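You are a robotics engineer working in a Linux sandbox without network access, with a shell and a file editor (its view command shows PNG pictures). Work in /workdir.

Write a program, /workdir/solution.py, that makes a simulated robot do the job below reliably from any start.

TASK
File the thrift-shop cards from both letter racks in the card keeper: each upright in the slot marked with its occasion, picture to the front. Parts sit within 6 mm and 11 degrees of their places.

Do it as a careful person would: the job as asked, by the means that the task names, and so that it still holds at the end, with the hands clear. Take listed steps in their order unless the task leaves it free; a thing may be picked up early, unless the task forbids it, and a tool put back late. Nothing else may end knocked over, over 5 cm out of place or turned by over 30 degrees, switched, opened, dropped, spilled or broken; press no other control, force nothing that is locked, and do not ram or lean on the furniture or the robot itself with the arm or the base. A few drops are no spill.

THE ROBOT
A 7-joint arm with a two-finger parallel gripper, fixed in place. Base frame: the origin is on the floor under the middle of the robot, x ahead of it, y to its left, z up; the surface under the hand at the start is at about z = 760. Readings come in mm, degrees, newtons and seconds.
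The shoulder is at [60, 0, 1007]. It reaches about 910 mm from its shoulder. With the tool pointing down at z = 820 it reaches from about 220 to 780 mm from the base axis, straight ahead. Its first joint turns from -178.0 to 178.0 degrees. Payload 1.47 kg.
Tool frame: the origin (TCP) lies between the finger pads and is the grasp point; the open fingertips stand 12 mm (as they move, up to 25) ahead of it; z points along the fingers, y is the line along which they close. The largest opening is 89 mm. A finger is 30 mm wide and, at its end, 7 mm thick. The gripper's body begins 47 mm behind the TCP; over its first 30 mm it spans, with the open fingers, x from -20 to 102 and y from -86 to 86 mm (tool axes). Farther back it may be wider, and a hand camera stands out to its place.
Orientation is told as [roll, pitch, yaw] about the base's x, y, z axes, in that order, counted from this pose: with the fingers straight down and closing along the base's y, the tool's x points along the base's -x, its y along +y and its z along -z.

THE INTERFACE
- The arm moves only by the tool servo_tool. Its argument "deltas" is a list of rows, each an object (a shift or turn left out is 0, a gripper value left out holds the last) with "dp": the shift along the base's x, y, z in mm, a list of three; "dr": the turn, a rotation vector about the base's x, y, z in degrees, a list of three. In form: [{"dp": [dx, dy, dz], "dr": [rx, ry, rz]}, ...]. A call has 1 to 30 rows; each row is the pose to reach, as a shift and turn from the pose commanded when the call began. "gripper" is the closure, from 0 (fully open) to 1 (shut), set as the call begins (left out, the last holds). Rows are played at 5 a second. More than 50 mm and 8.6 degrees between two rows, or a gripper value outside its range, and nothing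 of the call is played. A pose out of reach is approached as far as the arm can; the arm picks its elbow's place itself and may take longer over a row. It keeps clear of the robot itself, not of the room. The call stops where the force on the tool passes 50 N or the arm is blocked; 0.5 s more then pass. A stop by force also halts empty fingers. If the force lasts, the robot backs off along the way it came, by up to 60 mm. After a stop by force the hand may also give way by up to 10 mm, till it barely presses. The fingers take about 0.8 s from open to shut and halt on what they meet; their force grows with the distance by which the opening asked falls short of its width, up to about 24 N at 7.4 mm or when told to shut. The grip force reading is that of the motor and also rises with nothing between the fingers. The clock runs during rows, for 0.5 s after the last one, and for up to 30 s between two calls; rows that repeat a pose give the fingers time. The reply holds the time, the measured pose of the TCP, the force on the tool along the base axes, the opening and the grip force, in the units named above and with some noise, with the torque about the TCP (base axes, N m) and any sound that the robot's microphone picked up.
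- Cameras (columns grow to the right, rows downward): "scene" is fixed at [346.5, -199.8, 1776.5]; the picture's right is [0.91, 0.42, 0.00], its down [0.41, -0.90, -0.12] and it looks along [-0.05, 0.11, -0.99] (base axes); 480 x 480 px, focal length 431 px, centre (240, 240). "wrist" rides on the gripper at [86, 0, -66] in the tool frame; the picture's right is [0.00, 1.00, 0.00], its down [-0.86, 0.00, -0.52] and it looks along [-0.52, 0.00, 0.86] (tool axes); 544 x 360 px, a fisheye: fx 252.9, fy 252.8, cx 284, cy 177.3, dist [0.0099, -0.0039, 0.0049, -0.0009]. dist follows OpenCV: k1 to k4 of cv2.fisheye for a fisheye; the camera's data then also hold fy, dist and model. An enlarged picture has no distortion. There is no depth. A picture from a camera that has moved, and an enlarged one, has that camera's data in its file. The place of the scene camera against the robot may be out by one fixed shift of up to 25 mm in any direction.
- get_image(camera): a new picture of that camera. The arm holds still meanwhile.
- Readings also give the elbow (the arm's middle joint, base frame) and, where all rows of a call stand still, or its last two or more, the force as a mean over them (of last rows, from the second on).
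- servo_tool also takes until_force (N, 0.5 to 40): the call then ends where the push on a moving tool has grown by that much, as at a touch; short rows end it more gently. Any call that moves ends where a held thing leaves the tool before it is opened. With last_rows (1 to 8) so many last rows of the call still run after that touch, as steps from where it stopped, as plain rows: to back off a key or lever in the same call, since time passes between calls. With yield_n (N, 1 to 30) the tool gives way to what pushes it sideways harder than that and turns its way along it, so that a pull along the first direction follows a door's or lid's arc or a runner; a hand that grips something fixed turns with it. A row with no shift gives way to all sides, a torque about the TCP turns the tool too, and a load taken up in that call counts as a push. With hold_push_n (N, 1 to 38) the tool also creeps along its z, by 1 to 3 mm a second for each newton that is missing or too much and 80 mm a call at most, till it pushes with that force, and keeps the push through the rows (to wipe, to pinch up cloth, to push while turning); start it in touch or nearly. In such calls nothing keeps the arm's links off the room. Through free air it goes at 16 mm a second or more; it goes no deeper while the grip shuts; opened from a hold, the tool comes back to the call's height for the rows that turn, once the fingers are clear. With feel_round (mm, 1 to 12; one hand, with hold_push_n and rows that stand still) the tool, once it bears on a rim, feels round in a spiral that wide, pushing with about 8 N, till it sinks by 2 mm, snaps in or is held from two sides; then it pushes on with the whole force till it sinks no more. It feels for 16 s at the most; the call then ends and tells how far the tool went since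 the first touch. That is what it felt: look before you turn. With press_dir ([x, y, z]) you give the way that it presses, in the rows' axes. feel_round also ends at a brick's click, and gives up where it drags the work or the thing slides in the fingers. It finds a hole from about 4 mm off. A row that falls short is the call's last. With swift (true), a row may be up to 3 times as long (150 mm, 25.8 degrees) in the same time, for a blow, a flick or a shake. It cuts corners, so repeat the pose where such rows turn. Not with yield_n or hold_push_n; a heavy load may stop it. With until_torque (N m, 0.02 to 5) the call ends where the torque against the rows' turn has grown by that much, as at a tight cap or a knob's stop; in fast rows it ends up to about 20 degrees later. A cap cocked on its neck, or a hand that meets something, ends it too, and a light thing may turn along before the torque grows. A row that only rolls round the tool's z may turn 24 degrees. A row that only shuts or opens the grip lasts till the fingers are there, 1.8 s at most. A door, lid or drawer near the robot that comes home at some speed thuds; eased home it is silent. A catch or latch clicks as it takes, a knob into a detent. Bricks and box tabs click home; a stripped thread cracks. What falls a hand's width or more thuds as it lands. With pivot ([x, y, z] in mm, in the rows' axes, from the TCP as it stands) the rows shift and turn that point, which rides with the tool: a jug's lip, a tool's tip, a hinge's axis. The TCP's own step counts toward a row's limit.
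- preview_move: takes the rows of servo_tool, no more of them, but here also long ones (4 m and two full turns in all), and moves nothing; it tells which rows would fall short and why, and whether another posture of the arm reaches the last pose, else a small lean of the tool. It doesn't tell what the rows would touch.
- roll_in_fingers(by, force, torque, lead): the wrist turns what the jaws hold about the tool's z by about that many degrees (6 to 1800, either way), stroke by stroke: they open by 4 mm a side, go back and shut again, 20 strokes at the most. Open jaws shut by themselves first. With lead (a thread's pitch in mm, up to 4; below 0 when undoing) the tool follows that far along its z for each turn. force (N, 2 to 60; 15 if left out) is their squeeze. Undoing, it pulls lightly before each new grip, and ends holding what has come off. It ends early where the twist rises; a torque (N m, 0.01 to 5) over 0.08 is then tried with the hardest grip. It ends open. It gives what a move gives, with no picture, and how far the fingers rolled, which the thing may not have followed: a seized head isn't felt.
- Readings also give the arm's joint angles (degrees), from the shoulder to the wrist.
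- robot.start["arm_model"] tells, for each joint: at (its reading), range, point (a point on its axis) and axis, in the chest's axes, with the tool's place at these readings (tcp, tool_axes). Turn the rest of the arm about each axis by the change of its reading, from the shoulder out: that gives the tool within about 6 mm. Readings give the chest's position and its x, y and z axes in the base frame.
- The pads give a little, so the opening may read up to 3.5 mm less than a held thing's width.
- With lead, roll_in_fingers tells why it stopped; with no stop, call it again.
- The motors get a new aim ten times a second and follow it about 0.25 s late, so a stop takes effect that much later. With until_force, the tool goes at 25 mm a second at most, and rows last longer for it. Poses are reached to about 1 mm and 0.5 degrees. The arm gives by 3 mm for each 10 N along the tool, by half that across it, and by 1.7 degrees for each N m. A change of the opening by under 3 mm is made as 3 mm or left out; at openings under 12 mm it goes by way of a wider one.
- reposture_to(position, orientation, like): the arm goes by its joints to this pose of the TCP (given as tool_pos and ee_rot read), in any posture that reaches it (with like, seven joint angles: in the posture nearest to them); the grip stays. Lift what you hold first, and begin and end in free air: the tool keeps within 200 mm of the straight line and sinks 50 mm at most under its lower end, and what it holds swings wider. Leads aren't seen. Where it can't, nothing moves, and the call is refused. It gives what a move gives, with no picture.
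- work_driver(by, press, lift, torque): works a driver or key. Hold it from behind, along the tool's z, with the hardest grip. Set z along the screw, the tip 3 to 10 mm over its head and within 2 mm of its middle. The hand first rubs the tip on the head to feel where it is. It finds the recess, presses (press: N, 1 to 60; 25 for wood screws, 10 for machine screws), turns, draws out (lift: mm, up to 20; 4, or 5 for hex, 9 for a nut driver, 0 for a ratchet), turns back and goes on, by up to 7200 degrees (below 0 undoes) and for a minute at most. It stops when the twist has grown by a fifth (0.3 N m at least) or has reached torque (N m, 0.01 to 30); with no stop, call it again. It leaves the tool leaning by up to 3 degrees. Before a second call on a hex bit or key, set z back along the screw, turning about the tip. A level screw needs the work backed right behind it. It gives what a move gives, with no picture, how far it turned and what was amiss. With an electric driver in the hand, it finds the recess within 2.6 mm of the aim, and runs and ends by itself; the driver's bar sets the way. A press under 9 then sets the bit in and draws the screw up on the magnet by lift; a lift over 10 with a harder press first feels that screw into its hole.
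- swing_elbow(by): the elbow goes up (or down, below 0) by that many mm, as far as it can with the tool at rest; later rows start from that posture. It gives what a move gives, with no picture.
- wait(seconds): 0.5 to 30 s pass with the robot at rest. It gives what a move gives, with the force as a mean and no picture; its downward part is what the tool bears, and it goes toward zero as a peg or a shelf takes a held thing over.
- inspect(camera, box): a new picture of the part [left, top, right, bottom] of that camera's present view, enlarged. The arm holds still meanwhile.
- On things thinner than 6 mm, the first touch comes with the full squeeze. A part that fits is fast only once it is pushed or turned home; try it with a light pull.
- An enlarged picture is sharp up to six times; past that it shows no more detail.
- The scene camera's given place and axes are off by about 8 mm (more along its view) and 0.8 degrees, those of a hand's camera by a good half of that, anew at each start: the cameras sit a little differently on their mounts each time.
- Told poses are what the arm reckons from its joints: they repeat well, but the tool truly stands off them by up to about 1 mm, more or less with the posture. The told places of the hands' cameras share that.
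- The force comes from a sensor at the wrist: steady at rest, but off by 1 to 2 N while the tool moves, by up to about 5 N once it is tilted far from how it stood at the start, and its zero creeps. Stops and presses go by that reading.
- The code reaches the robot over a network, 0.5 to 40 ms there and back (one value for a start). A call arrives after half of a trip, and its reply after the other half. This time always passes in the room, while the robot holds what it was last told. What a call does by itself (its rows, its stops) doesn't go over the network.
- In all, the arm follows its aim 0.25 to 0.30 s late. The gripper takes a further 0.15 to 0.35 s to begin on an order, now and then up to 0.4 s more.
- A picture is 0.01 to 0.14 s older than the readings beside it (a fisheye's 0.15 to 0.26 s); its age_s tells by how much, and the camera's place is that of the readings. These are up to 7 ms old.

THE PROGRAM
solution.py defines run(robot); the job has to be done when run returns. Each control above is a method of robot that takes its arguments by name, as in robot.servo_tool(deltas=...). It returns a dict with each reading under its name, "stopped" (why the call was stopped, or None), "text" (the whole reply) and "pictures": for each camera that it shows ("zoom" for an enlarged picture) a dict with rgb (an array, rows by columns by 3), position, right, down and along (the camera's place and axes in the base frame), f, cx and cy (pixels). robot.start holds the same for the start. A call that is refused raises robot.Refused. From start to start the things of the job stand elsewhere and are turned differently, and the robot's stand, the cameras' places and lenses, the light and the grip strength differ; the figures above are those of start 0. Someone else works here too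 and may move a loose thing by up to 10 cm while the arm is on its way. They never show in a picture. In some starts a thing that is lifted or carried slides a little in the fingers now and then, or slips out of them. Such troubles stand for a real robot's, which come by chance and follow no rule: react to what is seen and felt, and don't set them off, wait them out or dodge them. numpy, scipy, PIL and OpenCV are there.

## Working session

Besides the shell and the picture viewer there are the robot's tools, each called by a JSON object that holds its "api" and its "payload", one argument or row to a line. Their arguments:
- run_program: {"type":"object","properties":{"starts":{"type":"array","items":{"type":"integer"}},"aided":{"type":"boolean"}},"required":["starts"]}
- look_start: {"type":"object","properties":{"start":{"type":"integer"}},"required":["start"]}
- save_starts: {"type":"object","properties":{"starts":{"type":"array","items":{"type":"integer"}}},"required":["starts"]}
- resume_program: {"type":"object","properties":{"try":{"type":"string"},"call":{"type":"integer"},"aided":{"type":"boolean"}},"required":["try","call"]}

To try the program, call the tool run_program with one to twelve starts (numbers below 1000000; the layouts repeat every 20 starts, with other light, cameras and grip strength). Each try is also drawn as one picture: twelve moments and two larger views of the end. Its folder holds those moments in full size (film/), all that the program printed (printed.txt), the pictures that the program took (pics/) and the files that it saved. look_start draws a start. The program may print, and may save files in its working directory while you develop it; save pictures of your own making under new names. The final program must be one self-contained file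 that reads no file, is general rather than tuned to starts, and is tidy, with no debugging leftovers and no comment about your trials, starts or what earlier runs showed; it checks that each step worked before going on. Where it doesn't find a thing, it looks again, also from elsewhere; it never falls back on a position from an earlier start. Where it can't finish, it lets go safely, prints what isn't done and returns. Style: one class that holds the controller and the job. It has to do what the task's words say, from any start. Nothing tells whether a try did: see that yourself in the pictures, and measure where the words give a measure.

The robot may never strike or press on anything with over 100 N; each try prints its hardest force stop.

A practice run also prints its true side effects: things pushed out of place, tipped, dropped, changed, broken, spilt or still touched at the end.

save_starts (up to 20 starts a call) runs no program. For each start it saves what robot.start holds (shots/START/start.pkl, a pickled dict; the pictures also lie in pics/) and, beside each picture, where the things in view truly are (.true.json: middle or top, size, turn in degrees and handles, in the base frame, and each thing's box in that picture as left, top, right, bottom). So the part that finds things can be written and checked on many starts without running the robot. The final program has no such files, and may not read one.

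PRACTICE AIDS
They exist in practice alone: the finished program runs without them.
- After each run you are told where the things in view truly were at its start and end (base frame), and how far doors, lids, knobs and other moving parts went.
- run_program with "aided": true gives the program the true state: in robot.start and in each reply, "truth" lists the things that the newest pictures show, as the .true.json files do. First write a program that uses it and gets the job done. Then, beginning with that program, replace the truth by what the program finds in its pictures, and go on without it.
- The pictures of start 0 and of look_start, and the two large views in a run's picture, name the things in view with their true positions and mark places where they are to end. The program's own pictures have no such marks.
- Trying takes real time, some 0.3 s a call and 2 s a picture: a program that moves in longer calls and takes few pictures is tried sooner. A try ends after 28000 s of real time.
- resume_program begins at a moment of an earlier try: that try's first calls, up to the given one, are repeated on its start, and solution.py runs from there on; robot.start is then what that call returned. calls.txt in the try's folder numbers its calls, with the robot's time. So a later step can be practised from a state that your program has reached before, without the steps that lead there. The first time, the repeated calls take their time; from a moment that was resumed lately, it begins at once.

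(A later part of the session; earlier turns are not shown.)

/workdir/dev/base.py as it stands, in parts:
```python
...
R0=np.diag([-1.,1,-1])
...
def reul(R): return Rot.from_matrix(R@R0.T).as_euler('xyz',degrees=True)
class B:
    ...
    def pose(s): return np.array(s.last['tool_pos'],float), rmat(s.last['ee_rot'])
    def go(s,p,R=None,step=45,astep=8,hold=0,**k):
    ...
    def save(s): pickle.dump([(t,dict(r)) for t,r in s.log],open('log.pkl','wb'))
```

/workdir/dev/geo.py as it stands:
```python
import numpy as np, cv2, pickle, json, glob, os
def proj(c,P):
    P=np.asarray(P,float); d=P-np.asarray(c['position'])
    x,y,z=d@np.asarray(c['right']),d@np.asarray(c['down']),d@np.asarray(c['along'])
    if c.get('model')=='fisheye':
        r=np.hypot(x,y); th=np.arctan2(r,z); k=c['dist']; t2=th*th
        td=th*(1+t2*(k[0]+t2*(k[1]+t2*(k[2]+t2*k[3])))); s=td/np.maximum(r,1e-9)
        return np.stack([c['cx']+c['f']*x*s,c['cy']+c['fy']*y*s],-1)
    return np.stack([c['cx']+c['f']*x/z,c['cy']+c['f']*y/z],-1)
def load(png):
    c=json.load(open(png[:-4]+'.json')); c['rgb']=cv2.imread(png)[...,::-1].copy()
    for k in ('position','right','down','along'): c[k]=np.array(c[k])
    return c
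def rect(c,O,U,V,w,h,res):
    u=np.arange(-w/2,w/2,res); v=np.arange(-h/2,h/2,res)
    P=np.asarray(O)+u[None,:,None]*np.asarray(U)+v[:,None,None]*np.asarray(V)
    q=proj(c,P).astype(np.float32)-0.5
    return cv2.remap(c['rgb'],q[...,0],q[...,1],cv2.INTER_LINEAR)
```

View /workdir/pics/m.png

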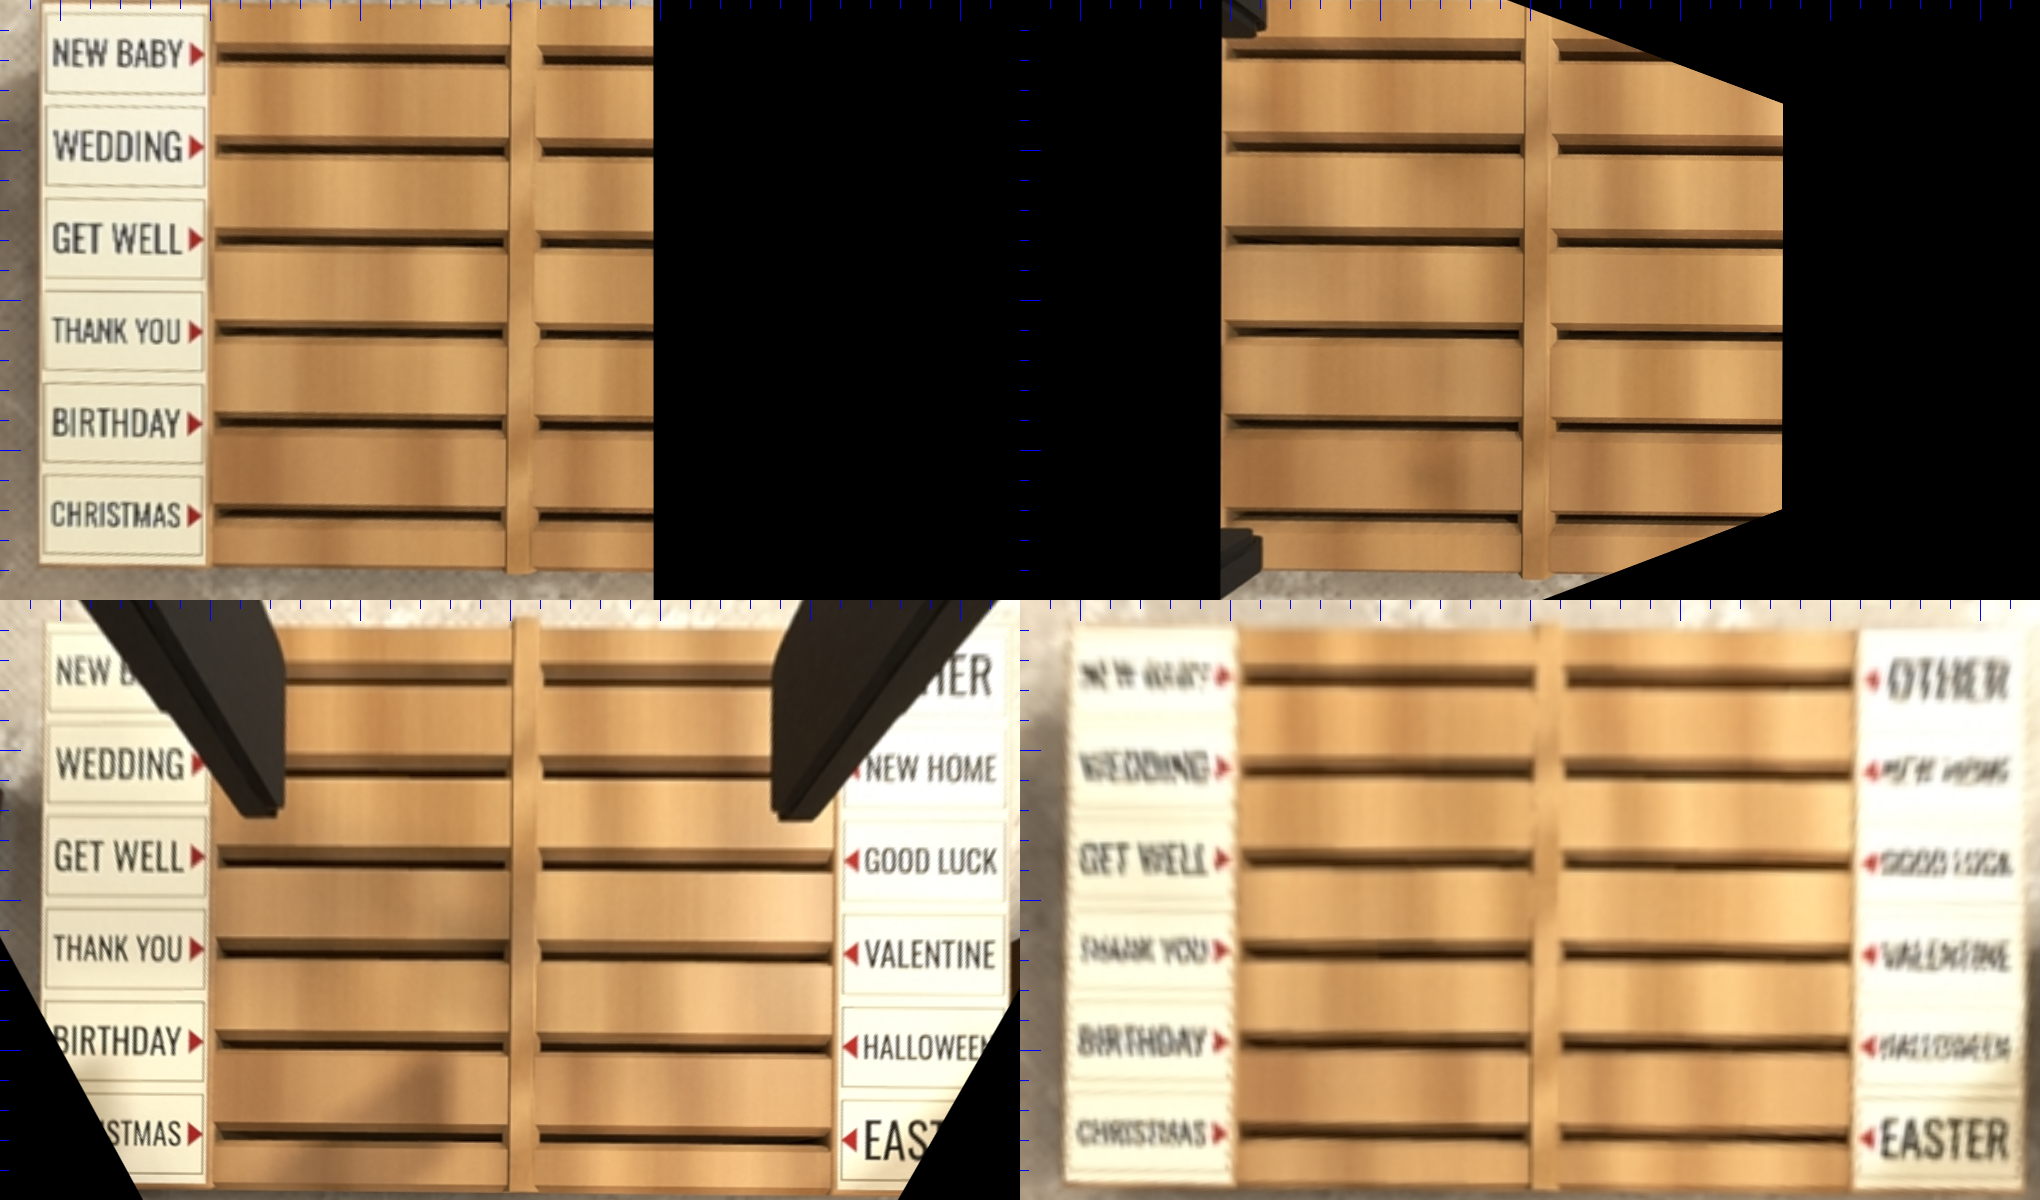

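```bash
cd /workdir; cat > dev/aided.py <<'E'
SLOT={'christmas':(1,0),'birthday':(1,1),'thank-you':(1,2),'get-well':(1,3),'wedding':(1,4),'new baby':(1,5),
      'easter':(-1,0),'halloween':(-1,1),'valentine':(-1,2),'good luck':(-1,3),'new home':(-1,4)}
def Rz(a): return Rot.from_euler('z',a,degrees=True).as_matrix()
def Ry(a): return Rot.from_euler('y',a,degrees=True).as_matrix()
class A(B):
    def __init__(s,r):
        B.__init__(s,r); s.T={}; s.up(r.start)
    def up(s,r):
        for t in r.get('truth',[]): s.T[t['name']]=t
    def pic(s,*a,**k):
        r=B.pic(s,*a,**k); s.up(r); return r
    def zoom(s,*a,**k):
        r=B.zoom(s,*a,**k); s.up(r); return r
    def rep(s,t): pass
    def goy(s,p,R,**k):
        # choose way round for joint 7
        p0,Ra=s.pose(); j7=s.last['joint angles'][6]
        dy=(reul(R)[2]-reul(Ra)[2]+180)%360-180
        daz=np.degrees(np.arctan2(p[1],p[0]-60)-np.arctan2(p0[1],p0[0]-60))
        if abs(j7+daz-dy)>170: dy-=360*np.sign(dy)
        if abs(dy)>150:
            s.go((p0+np.array(p))/2,Rz(dy/2)@Ra)
        return s.go(p,R,**k)
def run(robot):
    b=A(robot)
    try: job(b)
    finally: b.save()
def job(b):
    p,R=b.pose()
    if 'card keeper' not in b.T:
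        c=np.mean([t['centre'] for n,t in b.T.items() if n.startswith('small')],0)
        b.go([c[0]-30,c[1],1080],hold=2); b.pic(tag='find')
    K=np.array(b.T['card keeper']['centre']); ky=b.T['card keeper']['yaw']+90
    F=Rz(ky)
    def kp(f,l,z): return np.array([K[0],K[1],0])+F@np.array([f,l,z])
    # calibration views
    for i,(yaw,tilt,z) in enumerate([(180,15,1060),(90,15,1060),(270,15,1060),(180,31,1000)]):
        R=Rz(ky+yaw)@Ry(tilt)@R0
        al=R@np.array([-0.517,0,0.856]); cam=kp(0,0,793)-al*(z+66-793)
        b.goy(cam-R@np.array([86,0,-66]),R,hold=2); b.rep('')
        print('cal',b.last['tool_pos'],b.last['ee_rot'],b.last['joint angles'])
        b.pic(tag=f'cal{i}'); b.zoom([144,37,424,317],tag=f'calz{i}')
    b.go(kp(0,0,1060),Rz(ky+180)@R0,gripper=0.78)
    for rack in (['get-well','easter','birthday','good luck','wedding'],['valentine','new baby','christmas','new home','thank-you','halloween']):
        ts=[b.T[f'small {n} card'] for n in rack]
        c=np.mean([t['centre'] for t in ts],0); cy=ts[0]['yaw']+90
        R=Rz(cy+90)@R0
        b.goy(np.array([c[0],c[1],1060])+R@np.array([20,0,0]),R,hold=2); b.pic(tag='rackside'); b.zoom([164,20,404,260],tag='racksidez')
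        for n in rack:
            nm=f'small {n} card'
            for att in range(3):
                t=b.T[nm]
                if abs(t['tilt'])>12: print('LOST',t); break
                cy=t['yaw']+90; C=Rz(cy)@Ry(6); up=C[:,2]
                top=np.array(t['centre'])+63.5*up
                R=C@Rz(90)@R0
                p,_=b.pose()
                b.goy([top[0]+10*C[0,2]*10,top[1]+100*C[1,2],max(p[2],990)],R,gripper=0.78)
                b.go(top+up*50,R,hold=2); b.zoom([164,20,404,260],tag='hover '+n)
                t2=b.T[nm]
                if np.linalg.norm(np.array(t2['centre'])-t['centre'])>1.5: print('MOVED',t,t2); continue
                r=b.go(top+up*3,R,hold=1,until_force=5)
                f1=r['ft_force'],r['stopped']
                r=b.go(top+up*3,R,gripper=1,hold=5)
                f2=r['ft_force'],r['opening'],r['gripper_force']
                r=b.go(top+up*45,R,step=12)
                f3=r['ft_force'],r['stopped']
                q=top+up*45; q[2]=1065
                r=b.go(q,R)
                side,row=SLOT[n]
                R=Rz(ky+90)@R0
                r2=b.go(kp(-75+30*row,52.5*side,1065),R)
                if r['stopped'] or r2['stopped']: print('STOP',r['text'],r2['text'])
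                b.go(kp(-75+30*row,52.5*side,940),R,hold=2)
                b.zoom([164,20,404,260],tag='held '+n)
                t=b.T[nm]; print(n,f1,f2,f3,b.last['opening'],b.last['gripper_force'],'inhand',np.round(F.T@(np.array(t['centre'])-b.last['tool_pos']),1),t['yaw'],t['tilt'],t['foot_top_z'],b.T['card keeper']['centre'])
                if np.linalg.norm(np.array(t['centre'])-b.last['tool_pos'])>90:
                    print('DROPPED',t); b.go(kp(0,0,1065),R,gripper=0.78,hold=2); b.pic(tag='dropped'); b.pic('scene',tag='dropped'); break
                r=b.go(kp(-75+30*row,52.5*side,890),R,step=2,until_force=3)
                print('   ins',r['tool_pos'],r['ft_force'],r['stopped'])
                p,_=b.pose()
                b.go(p+[0,0,1],R,gripper=0.87,hold=4)
                b.go(p+[0,0,50],R,step=15); b.go(p+[0,0,100],R,hold=2)
                b.zoom([164,20,404,260],tag='filed '+n)
                t=b.T[nm]; print('   filed',np.round(F.T@(np.array(t['centre'])-kp(-75+30*row,52.5*side,0)),1),t['yaw'],t['tilt'],t['foot_top_z'])
                break
    b.goy(kp(-100,0,1060),Rz(ky+90)@R0,hold=2); b.pic(tag='end'); b.pic('scene',tag='end')
E
cat dev/base.py dev/aided.py > solution.py
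```

```text
(no output)
```

{"api": "run_program", "payload": {
  "starts": [0],
  "aided": true
}}

```text
start 0: the program ran to its end; ended at 286 s after 189 calls; force stops 0; side effects: none; picture: runs/004_start0/film.png
truly, at the start (base frame, mm): small halloween card middle [396.0, 145.0, 829.0], turned -98.0 degrees; small thank-you card middle [426.0, 141.0, 835.0], turned -98.0 degrees; small new home card middle [456.0, 137.0, 841.0], turned -98.0 degrees; small christmas card middle [485.0, 132.0, 847.0], turned -98.0 degrees; small new baby card middle [515.0, 128.0, 853.0], turned -98.0 degrees; small valentine card middle [545.0, 124.0, 859.0], turned -98.0 degrees; small wedding card middle [367.0, -406.0, 829.0], turned -81.0 degrees; small good luck card middle [397.0, -401.0, 835.0], turned -81.0 degrees; small birthday card middle [427.0, -397.0, 841.0], turned -81.0 degrees; small easter card middle [456.0, -392.0, 847.0], turned -81.0 degrees; small get-well card middle [486.0, -388.0, 853.0], turned -81.0 degrees; short letter rack middle [421.0, -397.0, 786.0], turned -81.0 degrees; card keeper middle [480.0, -140.0, 776.0], turned -90.0 degrees
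truly, at the end (base frame, mm): small halloween card middle [438.0, -193.0, 831.0], turned -90.0 degrees; small thank-you card middle [469.0, -88.0, 831.0], turned -90.0 degrees; small new home card middle [521.0, -192.0, 831.0], turned -90.0 degrees; small christmas card middle [402.0, -86.0, 831.0], turned -90.0 degrees; small new baby card middle [554.0, -86.0, 831.0], turned -90.0 degrees; small valentine card middle [462.0, -193.0, 831.0], turned -90.0 degrees; small wedding card middle [522.0, -87.0, 831.0], turned -90.0 degrees; small good luck card middle [494.0, -192.0, 831.0], turned -90.0 degrees; small birthday card middle [438.0, -88.0, 831.0], turned -90.0 degrees; small easter card middle [404.0, -192.0, 831.0], turned -90.0 degrees; small get-well card middle [492.0, -88.0, 831.0], turned -90.0 degrees; card keeper middle [480.0, -140.0, 776.0], turned -90.0 degrees; short letter rack middle [422.0, -397.0, 786.0], turned -81.0 degrees; long letter rack middle [465.0, 135.0, 789.0], turned -98.0 degrees
truly, parts that move: front leaf of the bethlehem card turns from 0 (shut) to 180 (open) degrees: -0 at the start, -0 to -0 on the way, -0 at the end; front leaf of the gold-bordered star card turns from 0 (shut) to 180 (open) degrees: -0 at the start, -0 to -0 on the way, -0 at the end; journal cover turns from 0 (shut) to 192 (open) degrees: -0 at the start, -0 to -0 on the way, -0 at the end; front leaf of the navy silent night card turns from 0 (shut) to 180 (open) degrees: -0 at the start, -0 to -0 on the way, -0 at the end
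) ([0.3, 0.1, -0.2], None) 0.6 19.4 inhand [  0.4  -1.2 -66.1] -90.0 0 [811.0, 938.0] [480.0, -140.0, 776.0]
   ins [465.4, -192.4, 897.4] [0.0, 0.1, 0.6] stopped in row 24: the force on the tool changed by as much as was asked; the commanded pose now lies on the row's line, as far along as the tool got
   filed [-3.00e+00 -5.00e-01  8.31e+02] -90.0 3 [768.0, 895.0]
new baby ([0.2, -0.1, 0.3], None) ([0.2, -0.1, 0.7], 0.6, 19.6) ([0.6, 0.3, -0.4], None) 0.6 19.5 inhand [ -0.5   1.1 -67.7] -90.0 0 [810.0, 937.0] [480.0, -140.0, 776.0]
   ins [555.1, -87.4, 899.0] [0.0, 0.0, 0.7] stopped in row 24: the force on the tool changed by as much as was asked; the commanded pose now lies on the row's line, as far along as the tool got
   filed [ -1.    1.5 831. ] -90.0 0 [768.0, 895.0]
christmas ([0.3, 0.0, 0.2], None) ([-0.8, 0.0, 0.2], 1.3, 19.5) ([0.2, 0.0, -0.1], None) 0.6 19.4 inhand [  0.1   0.5 -66.4] -90.0 0 [810.0, 938.0] [480.0, -140.0, 776.0]
   ins [405.4, -87.4, 898.0] [-0.3, 0.1, 0.8] stopped in row 24: the force on the tool changed by as much as was asked; the commanded pose now lies on the row's line, as far along as the tool got
   filed [ -3.    1.5 831. ] -90.0 2 [768.0, 895.0]
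new home ([0.1, 0.2, 0.2], None) ([-0.5, 0.2, -0.1], 0.6, 19.5) ([0.5, 0.1, -0.1], None) 0.6 19.4 inhand [ -0.2   0.  -66.9] -90.0 0 [809.0, 937.0] [480.0, -140.0, 776.0]
   ins [525.0, -192.3, 898.6] [0.2, 0.0, 0.8] stopped in row 23: the force on the tool changed by as much as was asked; the commanded pose now lies on the row's line, as far along as the tool got
   filed [-4.00e+00  5.00e-01  8.31e+02] -90.0 4 [768.0, 895.0]
thank-you ([0.0, 0.1, 0.3], None) ([0.1, 0.2, 0.4], 0.6, 19.1) ([0.3, 0.1, -0.1], None) 0.6 19.4 inhand [ -0.2   0.  -66.5] -90.0 0 [810.0, 937.0] [480.0, -140.0, 776.0]
   ins [465.3, -87.2, 898.6] [-0.1, 0.1, 0.9] stopped in row 24: the force on the tool changed by as much as was asked; the commanded pose now lies on the row's line, as far along as the tool got
   filed [ 4.00e+00 -5.00e-01  8.31e+02] -90.0 4 [768.0, 895.0]
halloween ([0.2, 0.0, 0.3], None) ([-0.3, -0.1, 0.2], 0.6, 19.6) ([0.0, -0.1, 0.0], None) 0.6 19.1 inhand [  0.3  -0.6 -65.9] -90.0 0 [810.0, 937.0] [480.0, -140.0, 776.0]
   ins [435.4, -192.8, 897.6] [-0.1, 0.0, 0.8] stopped in row 24: the force on the tool changed by as much as was asked; the commanded pose now lies on the row's line, as far along as the tool got
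   filed [ 3.00e+00 -5.00e-01  8.31e+02] -90.0 2 [768.0, 895.0]
```

```bash
cd /workdir; cat runs/004_start0/printed.txt
```

```text
cal [506.3, -139.9, 1027.1] [0.1, 14.9, -179.8] [-9.4, -12.8, -9.2, 124.7, 3.2, 53.8, -20.4]
cal [480.1, -166.5, 1027.2] [-0.1, 15.2, 89.8] [-21.2, -8.7, 6.1, 118.4, -15.0, 66.9, 80.6]
cal [479.8, -113.2, 1026.7] [0.0, 14.9, -90.0] [5.5, -4.9, -26.7, 112.0, 12.0, 78.1, -114.1]
cal [440.6, -139.8, 964.9] [0.0, 30.8, -179.8] [-14.2, -29.9, -9.3, 156.1, 16.7, 25.9, -36.9]
get-well ([0.2, 0.3, 0.3], None) ([0.0, 0.3, 0.4], 0.6, 19.7) ([-0.1, 0.0, -0.3], None) 0.6 19.4 inhand [ -0.1   0.5 -65.6] -90.0 0 [810.0, 937.0] [480.0, -140.0, 776.0]
   ins [495.4, -88.0, 897.6] [-0.1, 0.3, 0.9] stopped in row 23: the force on the tool changed by as much as was asked; the commanded pose now lies on the row's line, as far along as the tool got
   filed [-3.00e+00 -5.00e-01  8.31e+02] -90.0 3 [768.0, 895.0]
easter ([0.0, 0.1, 0.1], None) ([-0.3, 0.2, 0.4], 0.6, 19.0) ([0.1, 0.3, -0.3], None) 0.6 19.2 inhand [  0.3  -0.3 -67.8] -90.0 0 [810.0, 937.0] [480.0, -140.0, 776.0]
   ins [405.3, -192.6, 898.8] [0.3, 0.1, 0.6] stopped in row 23: the force on the tool changed by as much as was asked; the commanded pose now lies on the row's line, as far along as the tool got
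   filed [-1.00e+00  5.00e-01  8.31e+02] -90.0 0 [768.0, 895.0]
birthday ([0.1, 0.0, 0.1], None) ([-0.1, 0.0, 0.0], 0.6, 19.8) ([0.2, 0.0, -0.1], None) 0.6 19.6 inhand [ -0.5   0.9 -65.8] -90.0 0 [810.0, 937.0] [480.0, -140.0, 776.0]
   ins [435.9, -87.7, 897.8] [-0.2, 0.0, 0.9] stopped in row 24: the force on the tool changed by as much as was asked; the commanded pose now lies on the row's line, as far along as the tool got
   filed [ 2.00e+00 -5.00e-01  8.31e+02] -90.0 2 [768.0, 895.0]
good luck ([0.1, 0.1, 0.1], None) ([-0.2, 0.0, 0.4], 0.6, 19.6) ([0.2, -0.2, -0.1], None) 0.6 19.5 inhand [  0.2   1.  -66.5] -90.0 0 [811.0, 938.0] [480.0, -140.0, 776.0]
   ins [495.1, -192.6, 897.7] [0.1, 0.2, 0.7] stopped in row 24: the force on the tool changed by as much as was asked; the commanded pose now lies on the row's line, as far along as the tool got
   filed [-1.00e+00  5.00e-01  8.31e+02] -90.0 0 [768.0, 895.0]
wedding ([0.0, 0.0, 0.1], None) ([-0.4, 0.1, 0.8], 0.6, 19.4) ([0.2, 0.0, 0.1], None) 0.6 19.3 inhand [  0.1  -0.6 -67.1] -90.0 0 [810.0, 937.0] [480.0, -140.0, 776.0]
   ins [525.8, -87.5, 898.5] [0.0, 0.0, 0.6] stopped in row 24: the force on the tool changed by as much as was asked; the commanded pose now lies on the row's line, as far along as the tool got
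   filed [-2.00e+00  5.00e-01  8.31e+02] -90.0 2 [768.0, 895.0]
valentine ([0.0, 0.0, 0.2], None) ([0.0, 0.2, 0.1], 1.3, 19.5) ([0.3, 0.1, -0.2], None) 0.6 19.4 inhand [  0.4  -1.2 -66.1] -90.0 0 [811.0, 938.0] [480.0, -140.0, 776.0]
   ins [465.4, -192.4, 897.4] [0.0, 0.1, 0.6] stopped in row 24: the force on the tool changed by as much as was asked; the commanded pose now lies on the row's line, as far along as the tool got
   filed [-3.00e+00 -5.00e-01  8.31e+02] -90.0 3 [768.0, 895.0]
new baby ([0.2, -0.1, 0.3], None) ([0.2, -0.1, 0.7], 0.6, 19.6) ([0.6, 0.3, -0.4], None) 0.6 19.5 inhand [ -0.5   1.1 -67.7] -90.0 0 [810.0, 937.0] [480.0, -140.0, 776.0]
   ins [555.1, -87.4, 899.0] [0.0, 0.0, 0.7] stopped in row 24: the force on the tool changed by as much as was asked; the commanded pose now lies on the row's line, as far along as the tool got
   filed [ -1.    1.5 831. ] -90.0 0 [768.0, 895.0]
christmas ([0.3, 0.0, 0.2], None) ([-0.8, 0.0, 0.2], 1.3, 19.5) ([0.2, 0.0, -0.1], None) 0.6 19.4 inhand [  0.1   0.5 -66.4] -90.0 0 [810.0, 938.0] [480.0, -140.0, 776.0]
   ins [405.4, -87.4, 898.0] [-0.3, 0.1, 0.8] stopped in row 24: the force on the tool changed by as much as was asked; the commanded pose now lies on the row's line, as far along as the tool got
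   filed [ -3.    1.5 831. ] -90.0 2 [768.0, 895.0]
new home ([0.1, 0.2, 0.2], None) ([-0.5, 0.2, -0.1], 0.6, 19.5) ([0.5, 0.1, -0.1], None) 0.6 19.4 inhand [ -0.2   0.  -66.9] -90.0 0 [809.0, 937.0] [480.0, -140.0, 776.0]
   ins [525.0, -192.3, 898.6] [0.2, 0.0, 0.8] stopped in row 23: the force on the tool changed by as much as was asked; the commanded pose now lies on the row's line, as far along as the tool got
   filed [-4.00e+00  5.00e-01  8.31e+02] -90.0 4 [768.0, 895.0]
thank-you ([0.0, 0.1, 0.3], None) ([0.1, 0.2, 0.4], 0.6, 19.1) ([0.3, 0.1, -0.1], None) 0.6 19.4 inhand [ -0.2   0.  -66.5] -90.0 0 [810.0, 937.0] [480.0, -140.0, 776.0]
   ins [465.3, -87.2, 898.6] [-0.1, 0.1, 0.9] stopped in row 24: the force on the tool changed by as much as was asked; the commanded pose now lies on the row's line, as far along as the tool got
   filed [ 4.00e+00 -5.00e-01  8.31e+02] -90.0 4 [768.0, 895.0]
halloween ([0.2, 0.0, 0.3], None) ([-0.3, -0.1, 0.2], 0.6, 19.6) ([0.0, -0.1, 0.0], None) 0.6 19.1 inhand [  0.3  -0.6 -65.9] -90.0 0 [810.0, 937.0] [480.0, -140.0, 776.0]
   ins [435.4, -192.8, 897.6] [-0.1, 0.0, 0.8] stopped in row 24: the force on the tool changed by as much as was asked; the commanded pose now lies on the row's line, as far along as the tool got
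   filed [ 3.00e+00 -5.00e-01  8.31e+02] -90.0 2 [768.0, 895.0]
```

View /workdir/runs/004_start0/film.png

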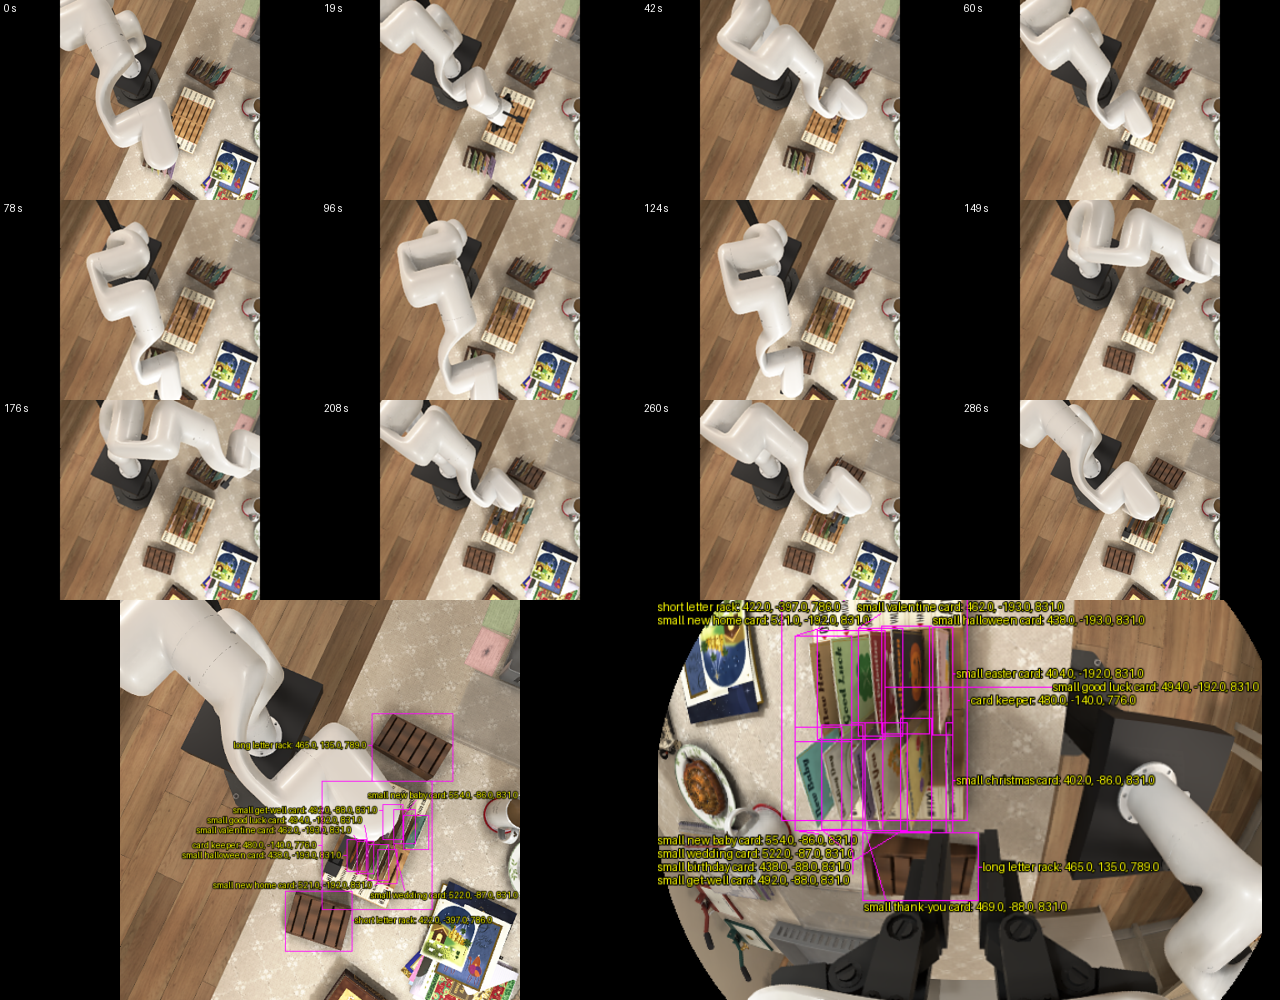

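```bash
cd /workdir; cat > dev/show.py <<'E'
import sys,pickle,cv2,numpy as np,re
# show.py run cols scale regex [max]
run,cols,sc,rx=sys.argv[1],int(sys.argv[2]),float(sys.argv[3]),sys.argv[4]
L=pickle.load(open(run+'/log.pkl','rb'))
ims=[]
for t,r in L:
    if re.search(rx,t):
        for c in r['pictures'].values():
            i=cv2.resize(c['rgb'][...,::-1],None,fx=sc,fy=sc,interpolation=cv2.INTER_AREA).copy(); cv2.putText(i,t,(5,15),0,0.5,(0,255,0),1); ims.append(i)
if len(sys.argv)>5: ims=ims[:int(sys.argv[5])]
W=max(i.shape[1] for i in ims);rows=[]
for k in range(0,len(ims),cols):
    g=ims[k:k+cols]; H=max(i.shape[0] for i in g)
    r=np.zeros((H,W*cols,3),np.uint8)
    for j,i in enumerate(g): r[:i.shape[0],j*W:j*W+i.shape[1]]=i
    rows.append(r)
cv2.imwrite('pics/m.png',np.vstack(rows))
E
python3 dev/show.py runs/004_start0 3 1 'get-well|wedding|thank'
```

```text
(no output)
```

View /workdir/pics/m.png

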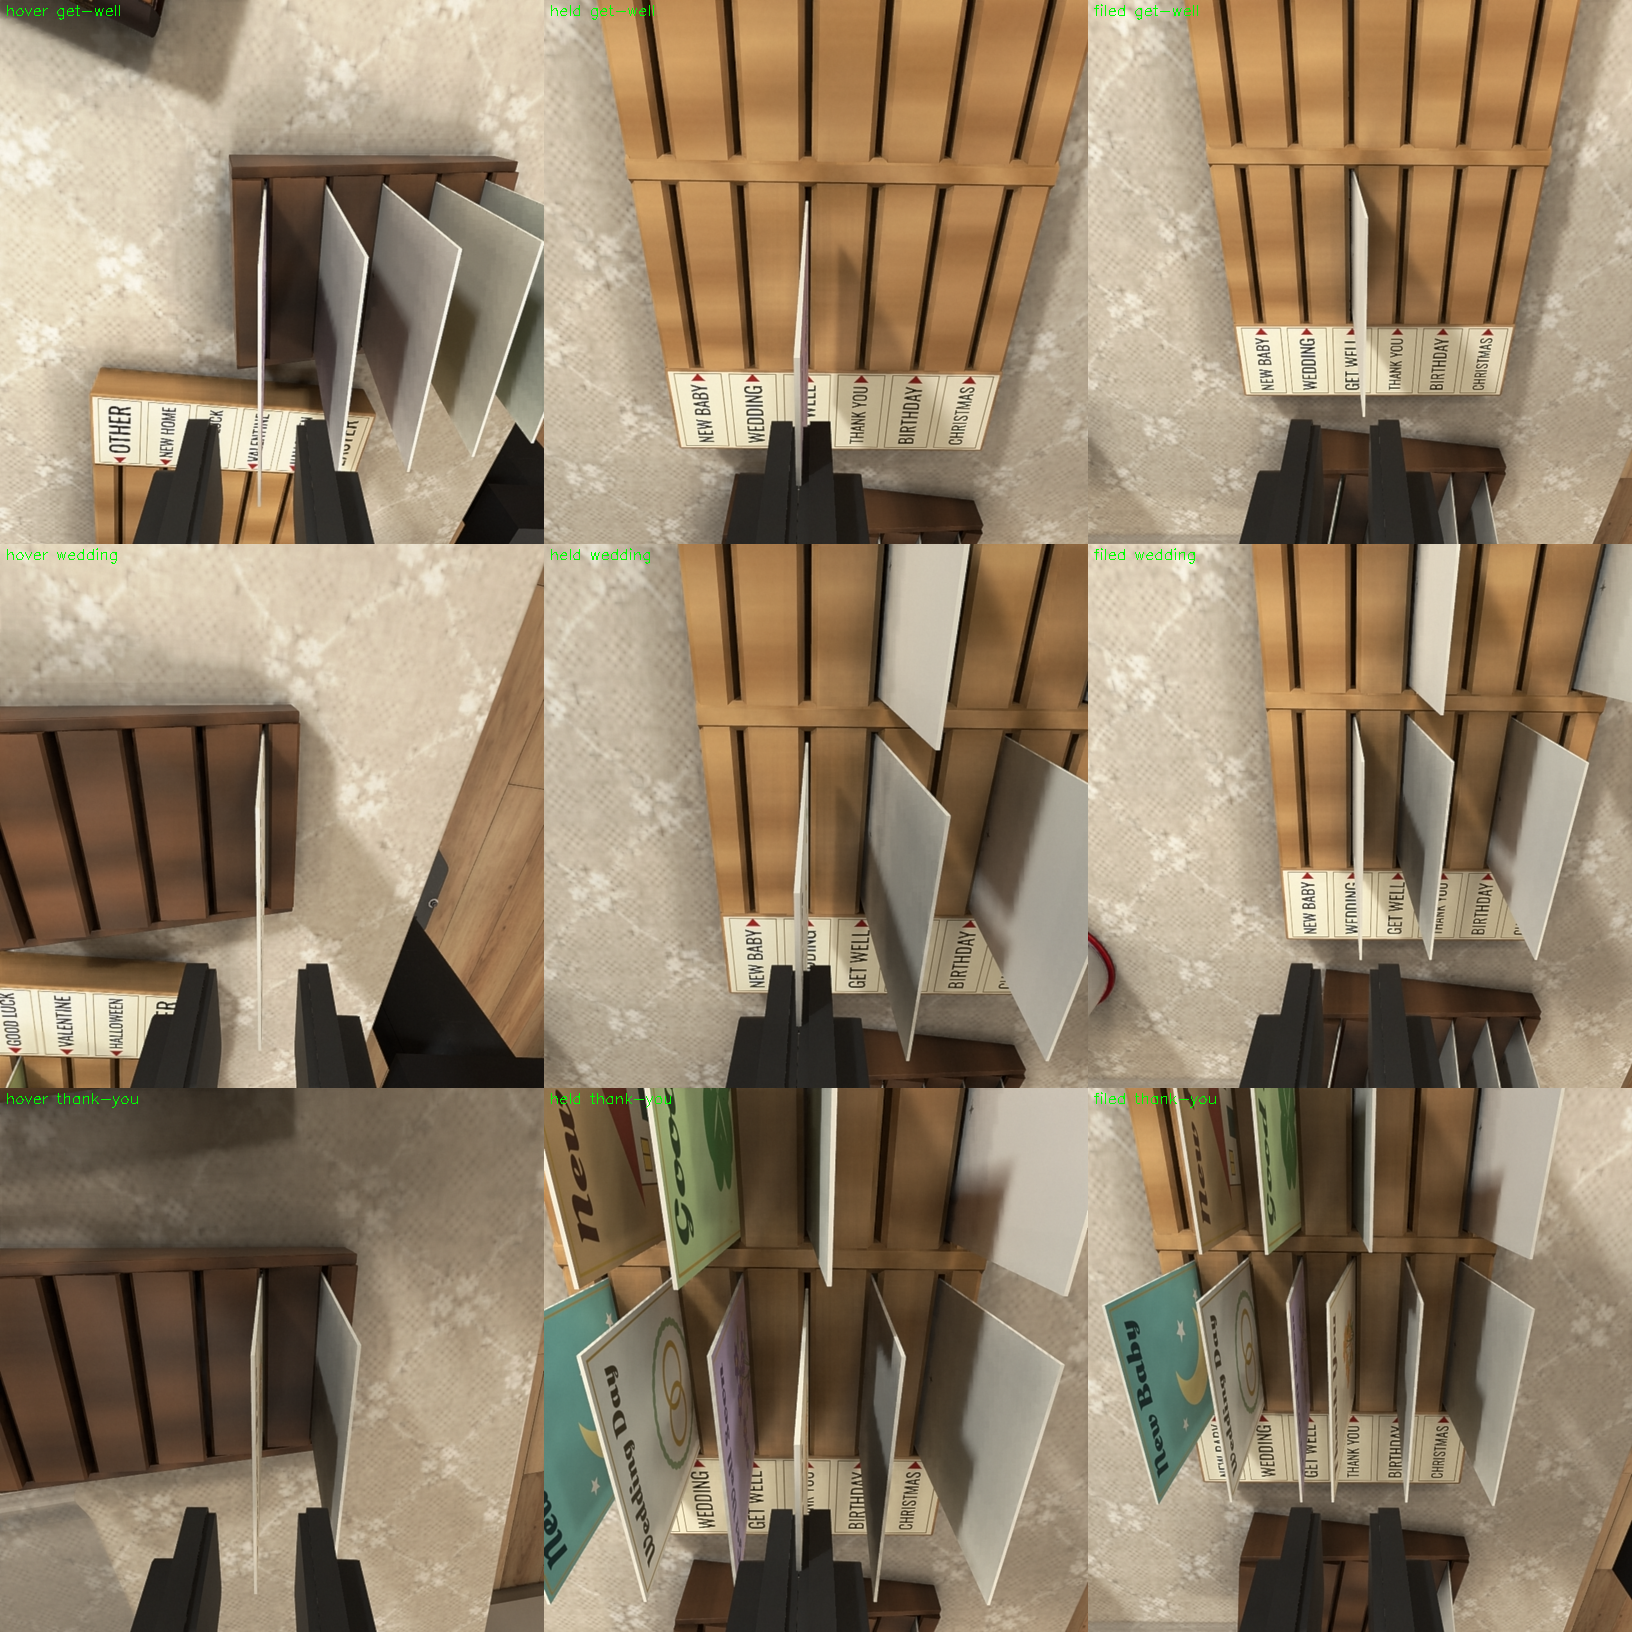

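```bash
cd /workdir; cat >> dev/base.py <<'E'
import builtins
def print(*a):
    with open('log.txt','a') as f: builtins.print(*a,file=f)
E
sed -i "s/print('   ins',r\['tool_pos'\],r\['ft_force'\],r\['stopped'\])/print('   ins',r['tool_pos'],r['ft_force'],str(r['stopped'])[:40])/; s/890),R,step=2,until_force=3/890),R,step=2.5,until_force=3/" dev/aided.py
cat dev/base.py dev/aided.py > solution.py
```

```text
(no output)
```

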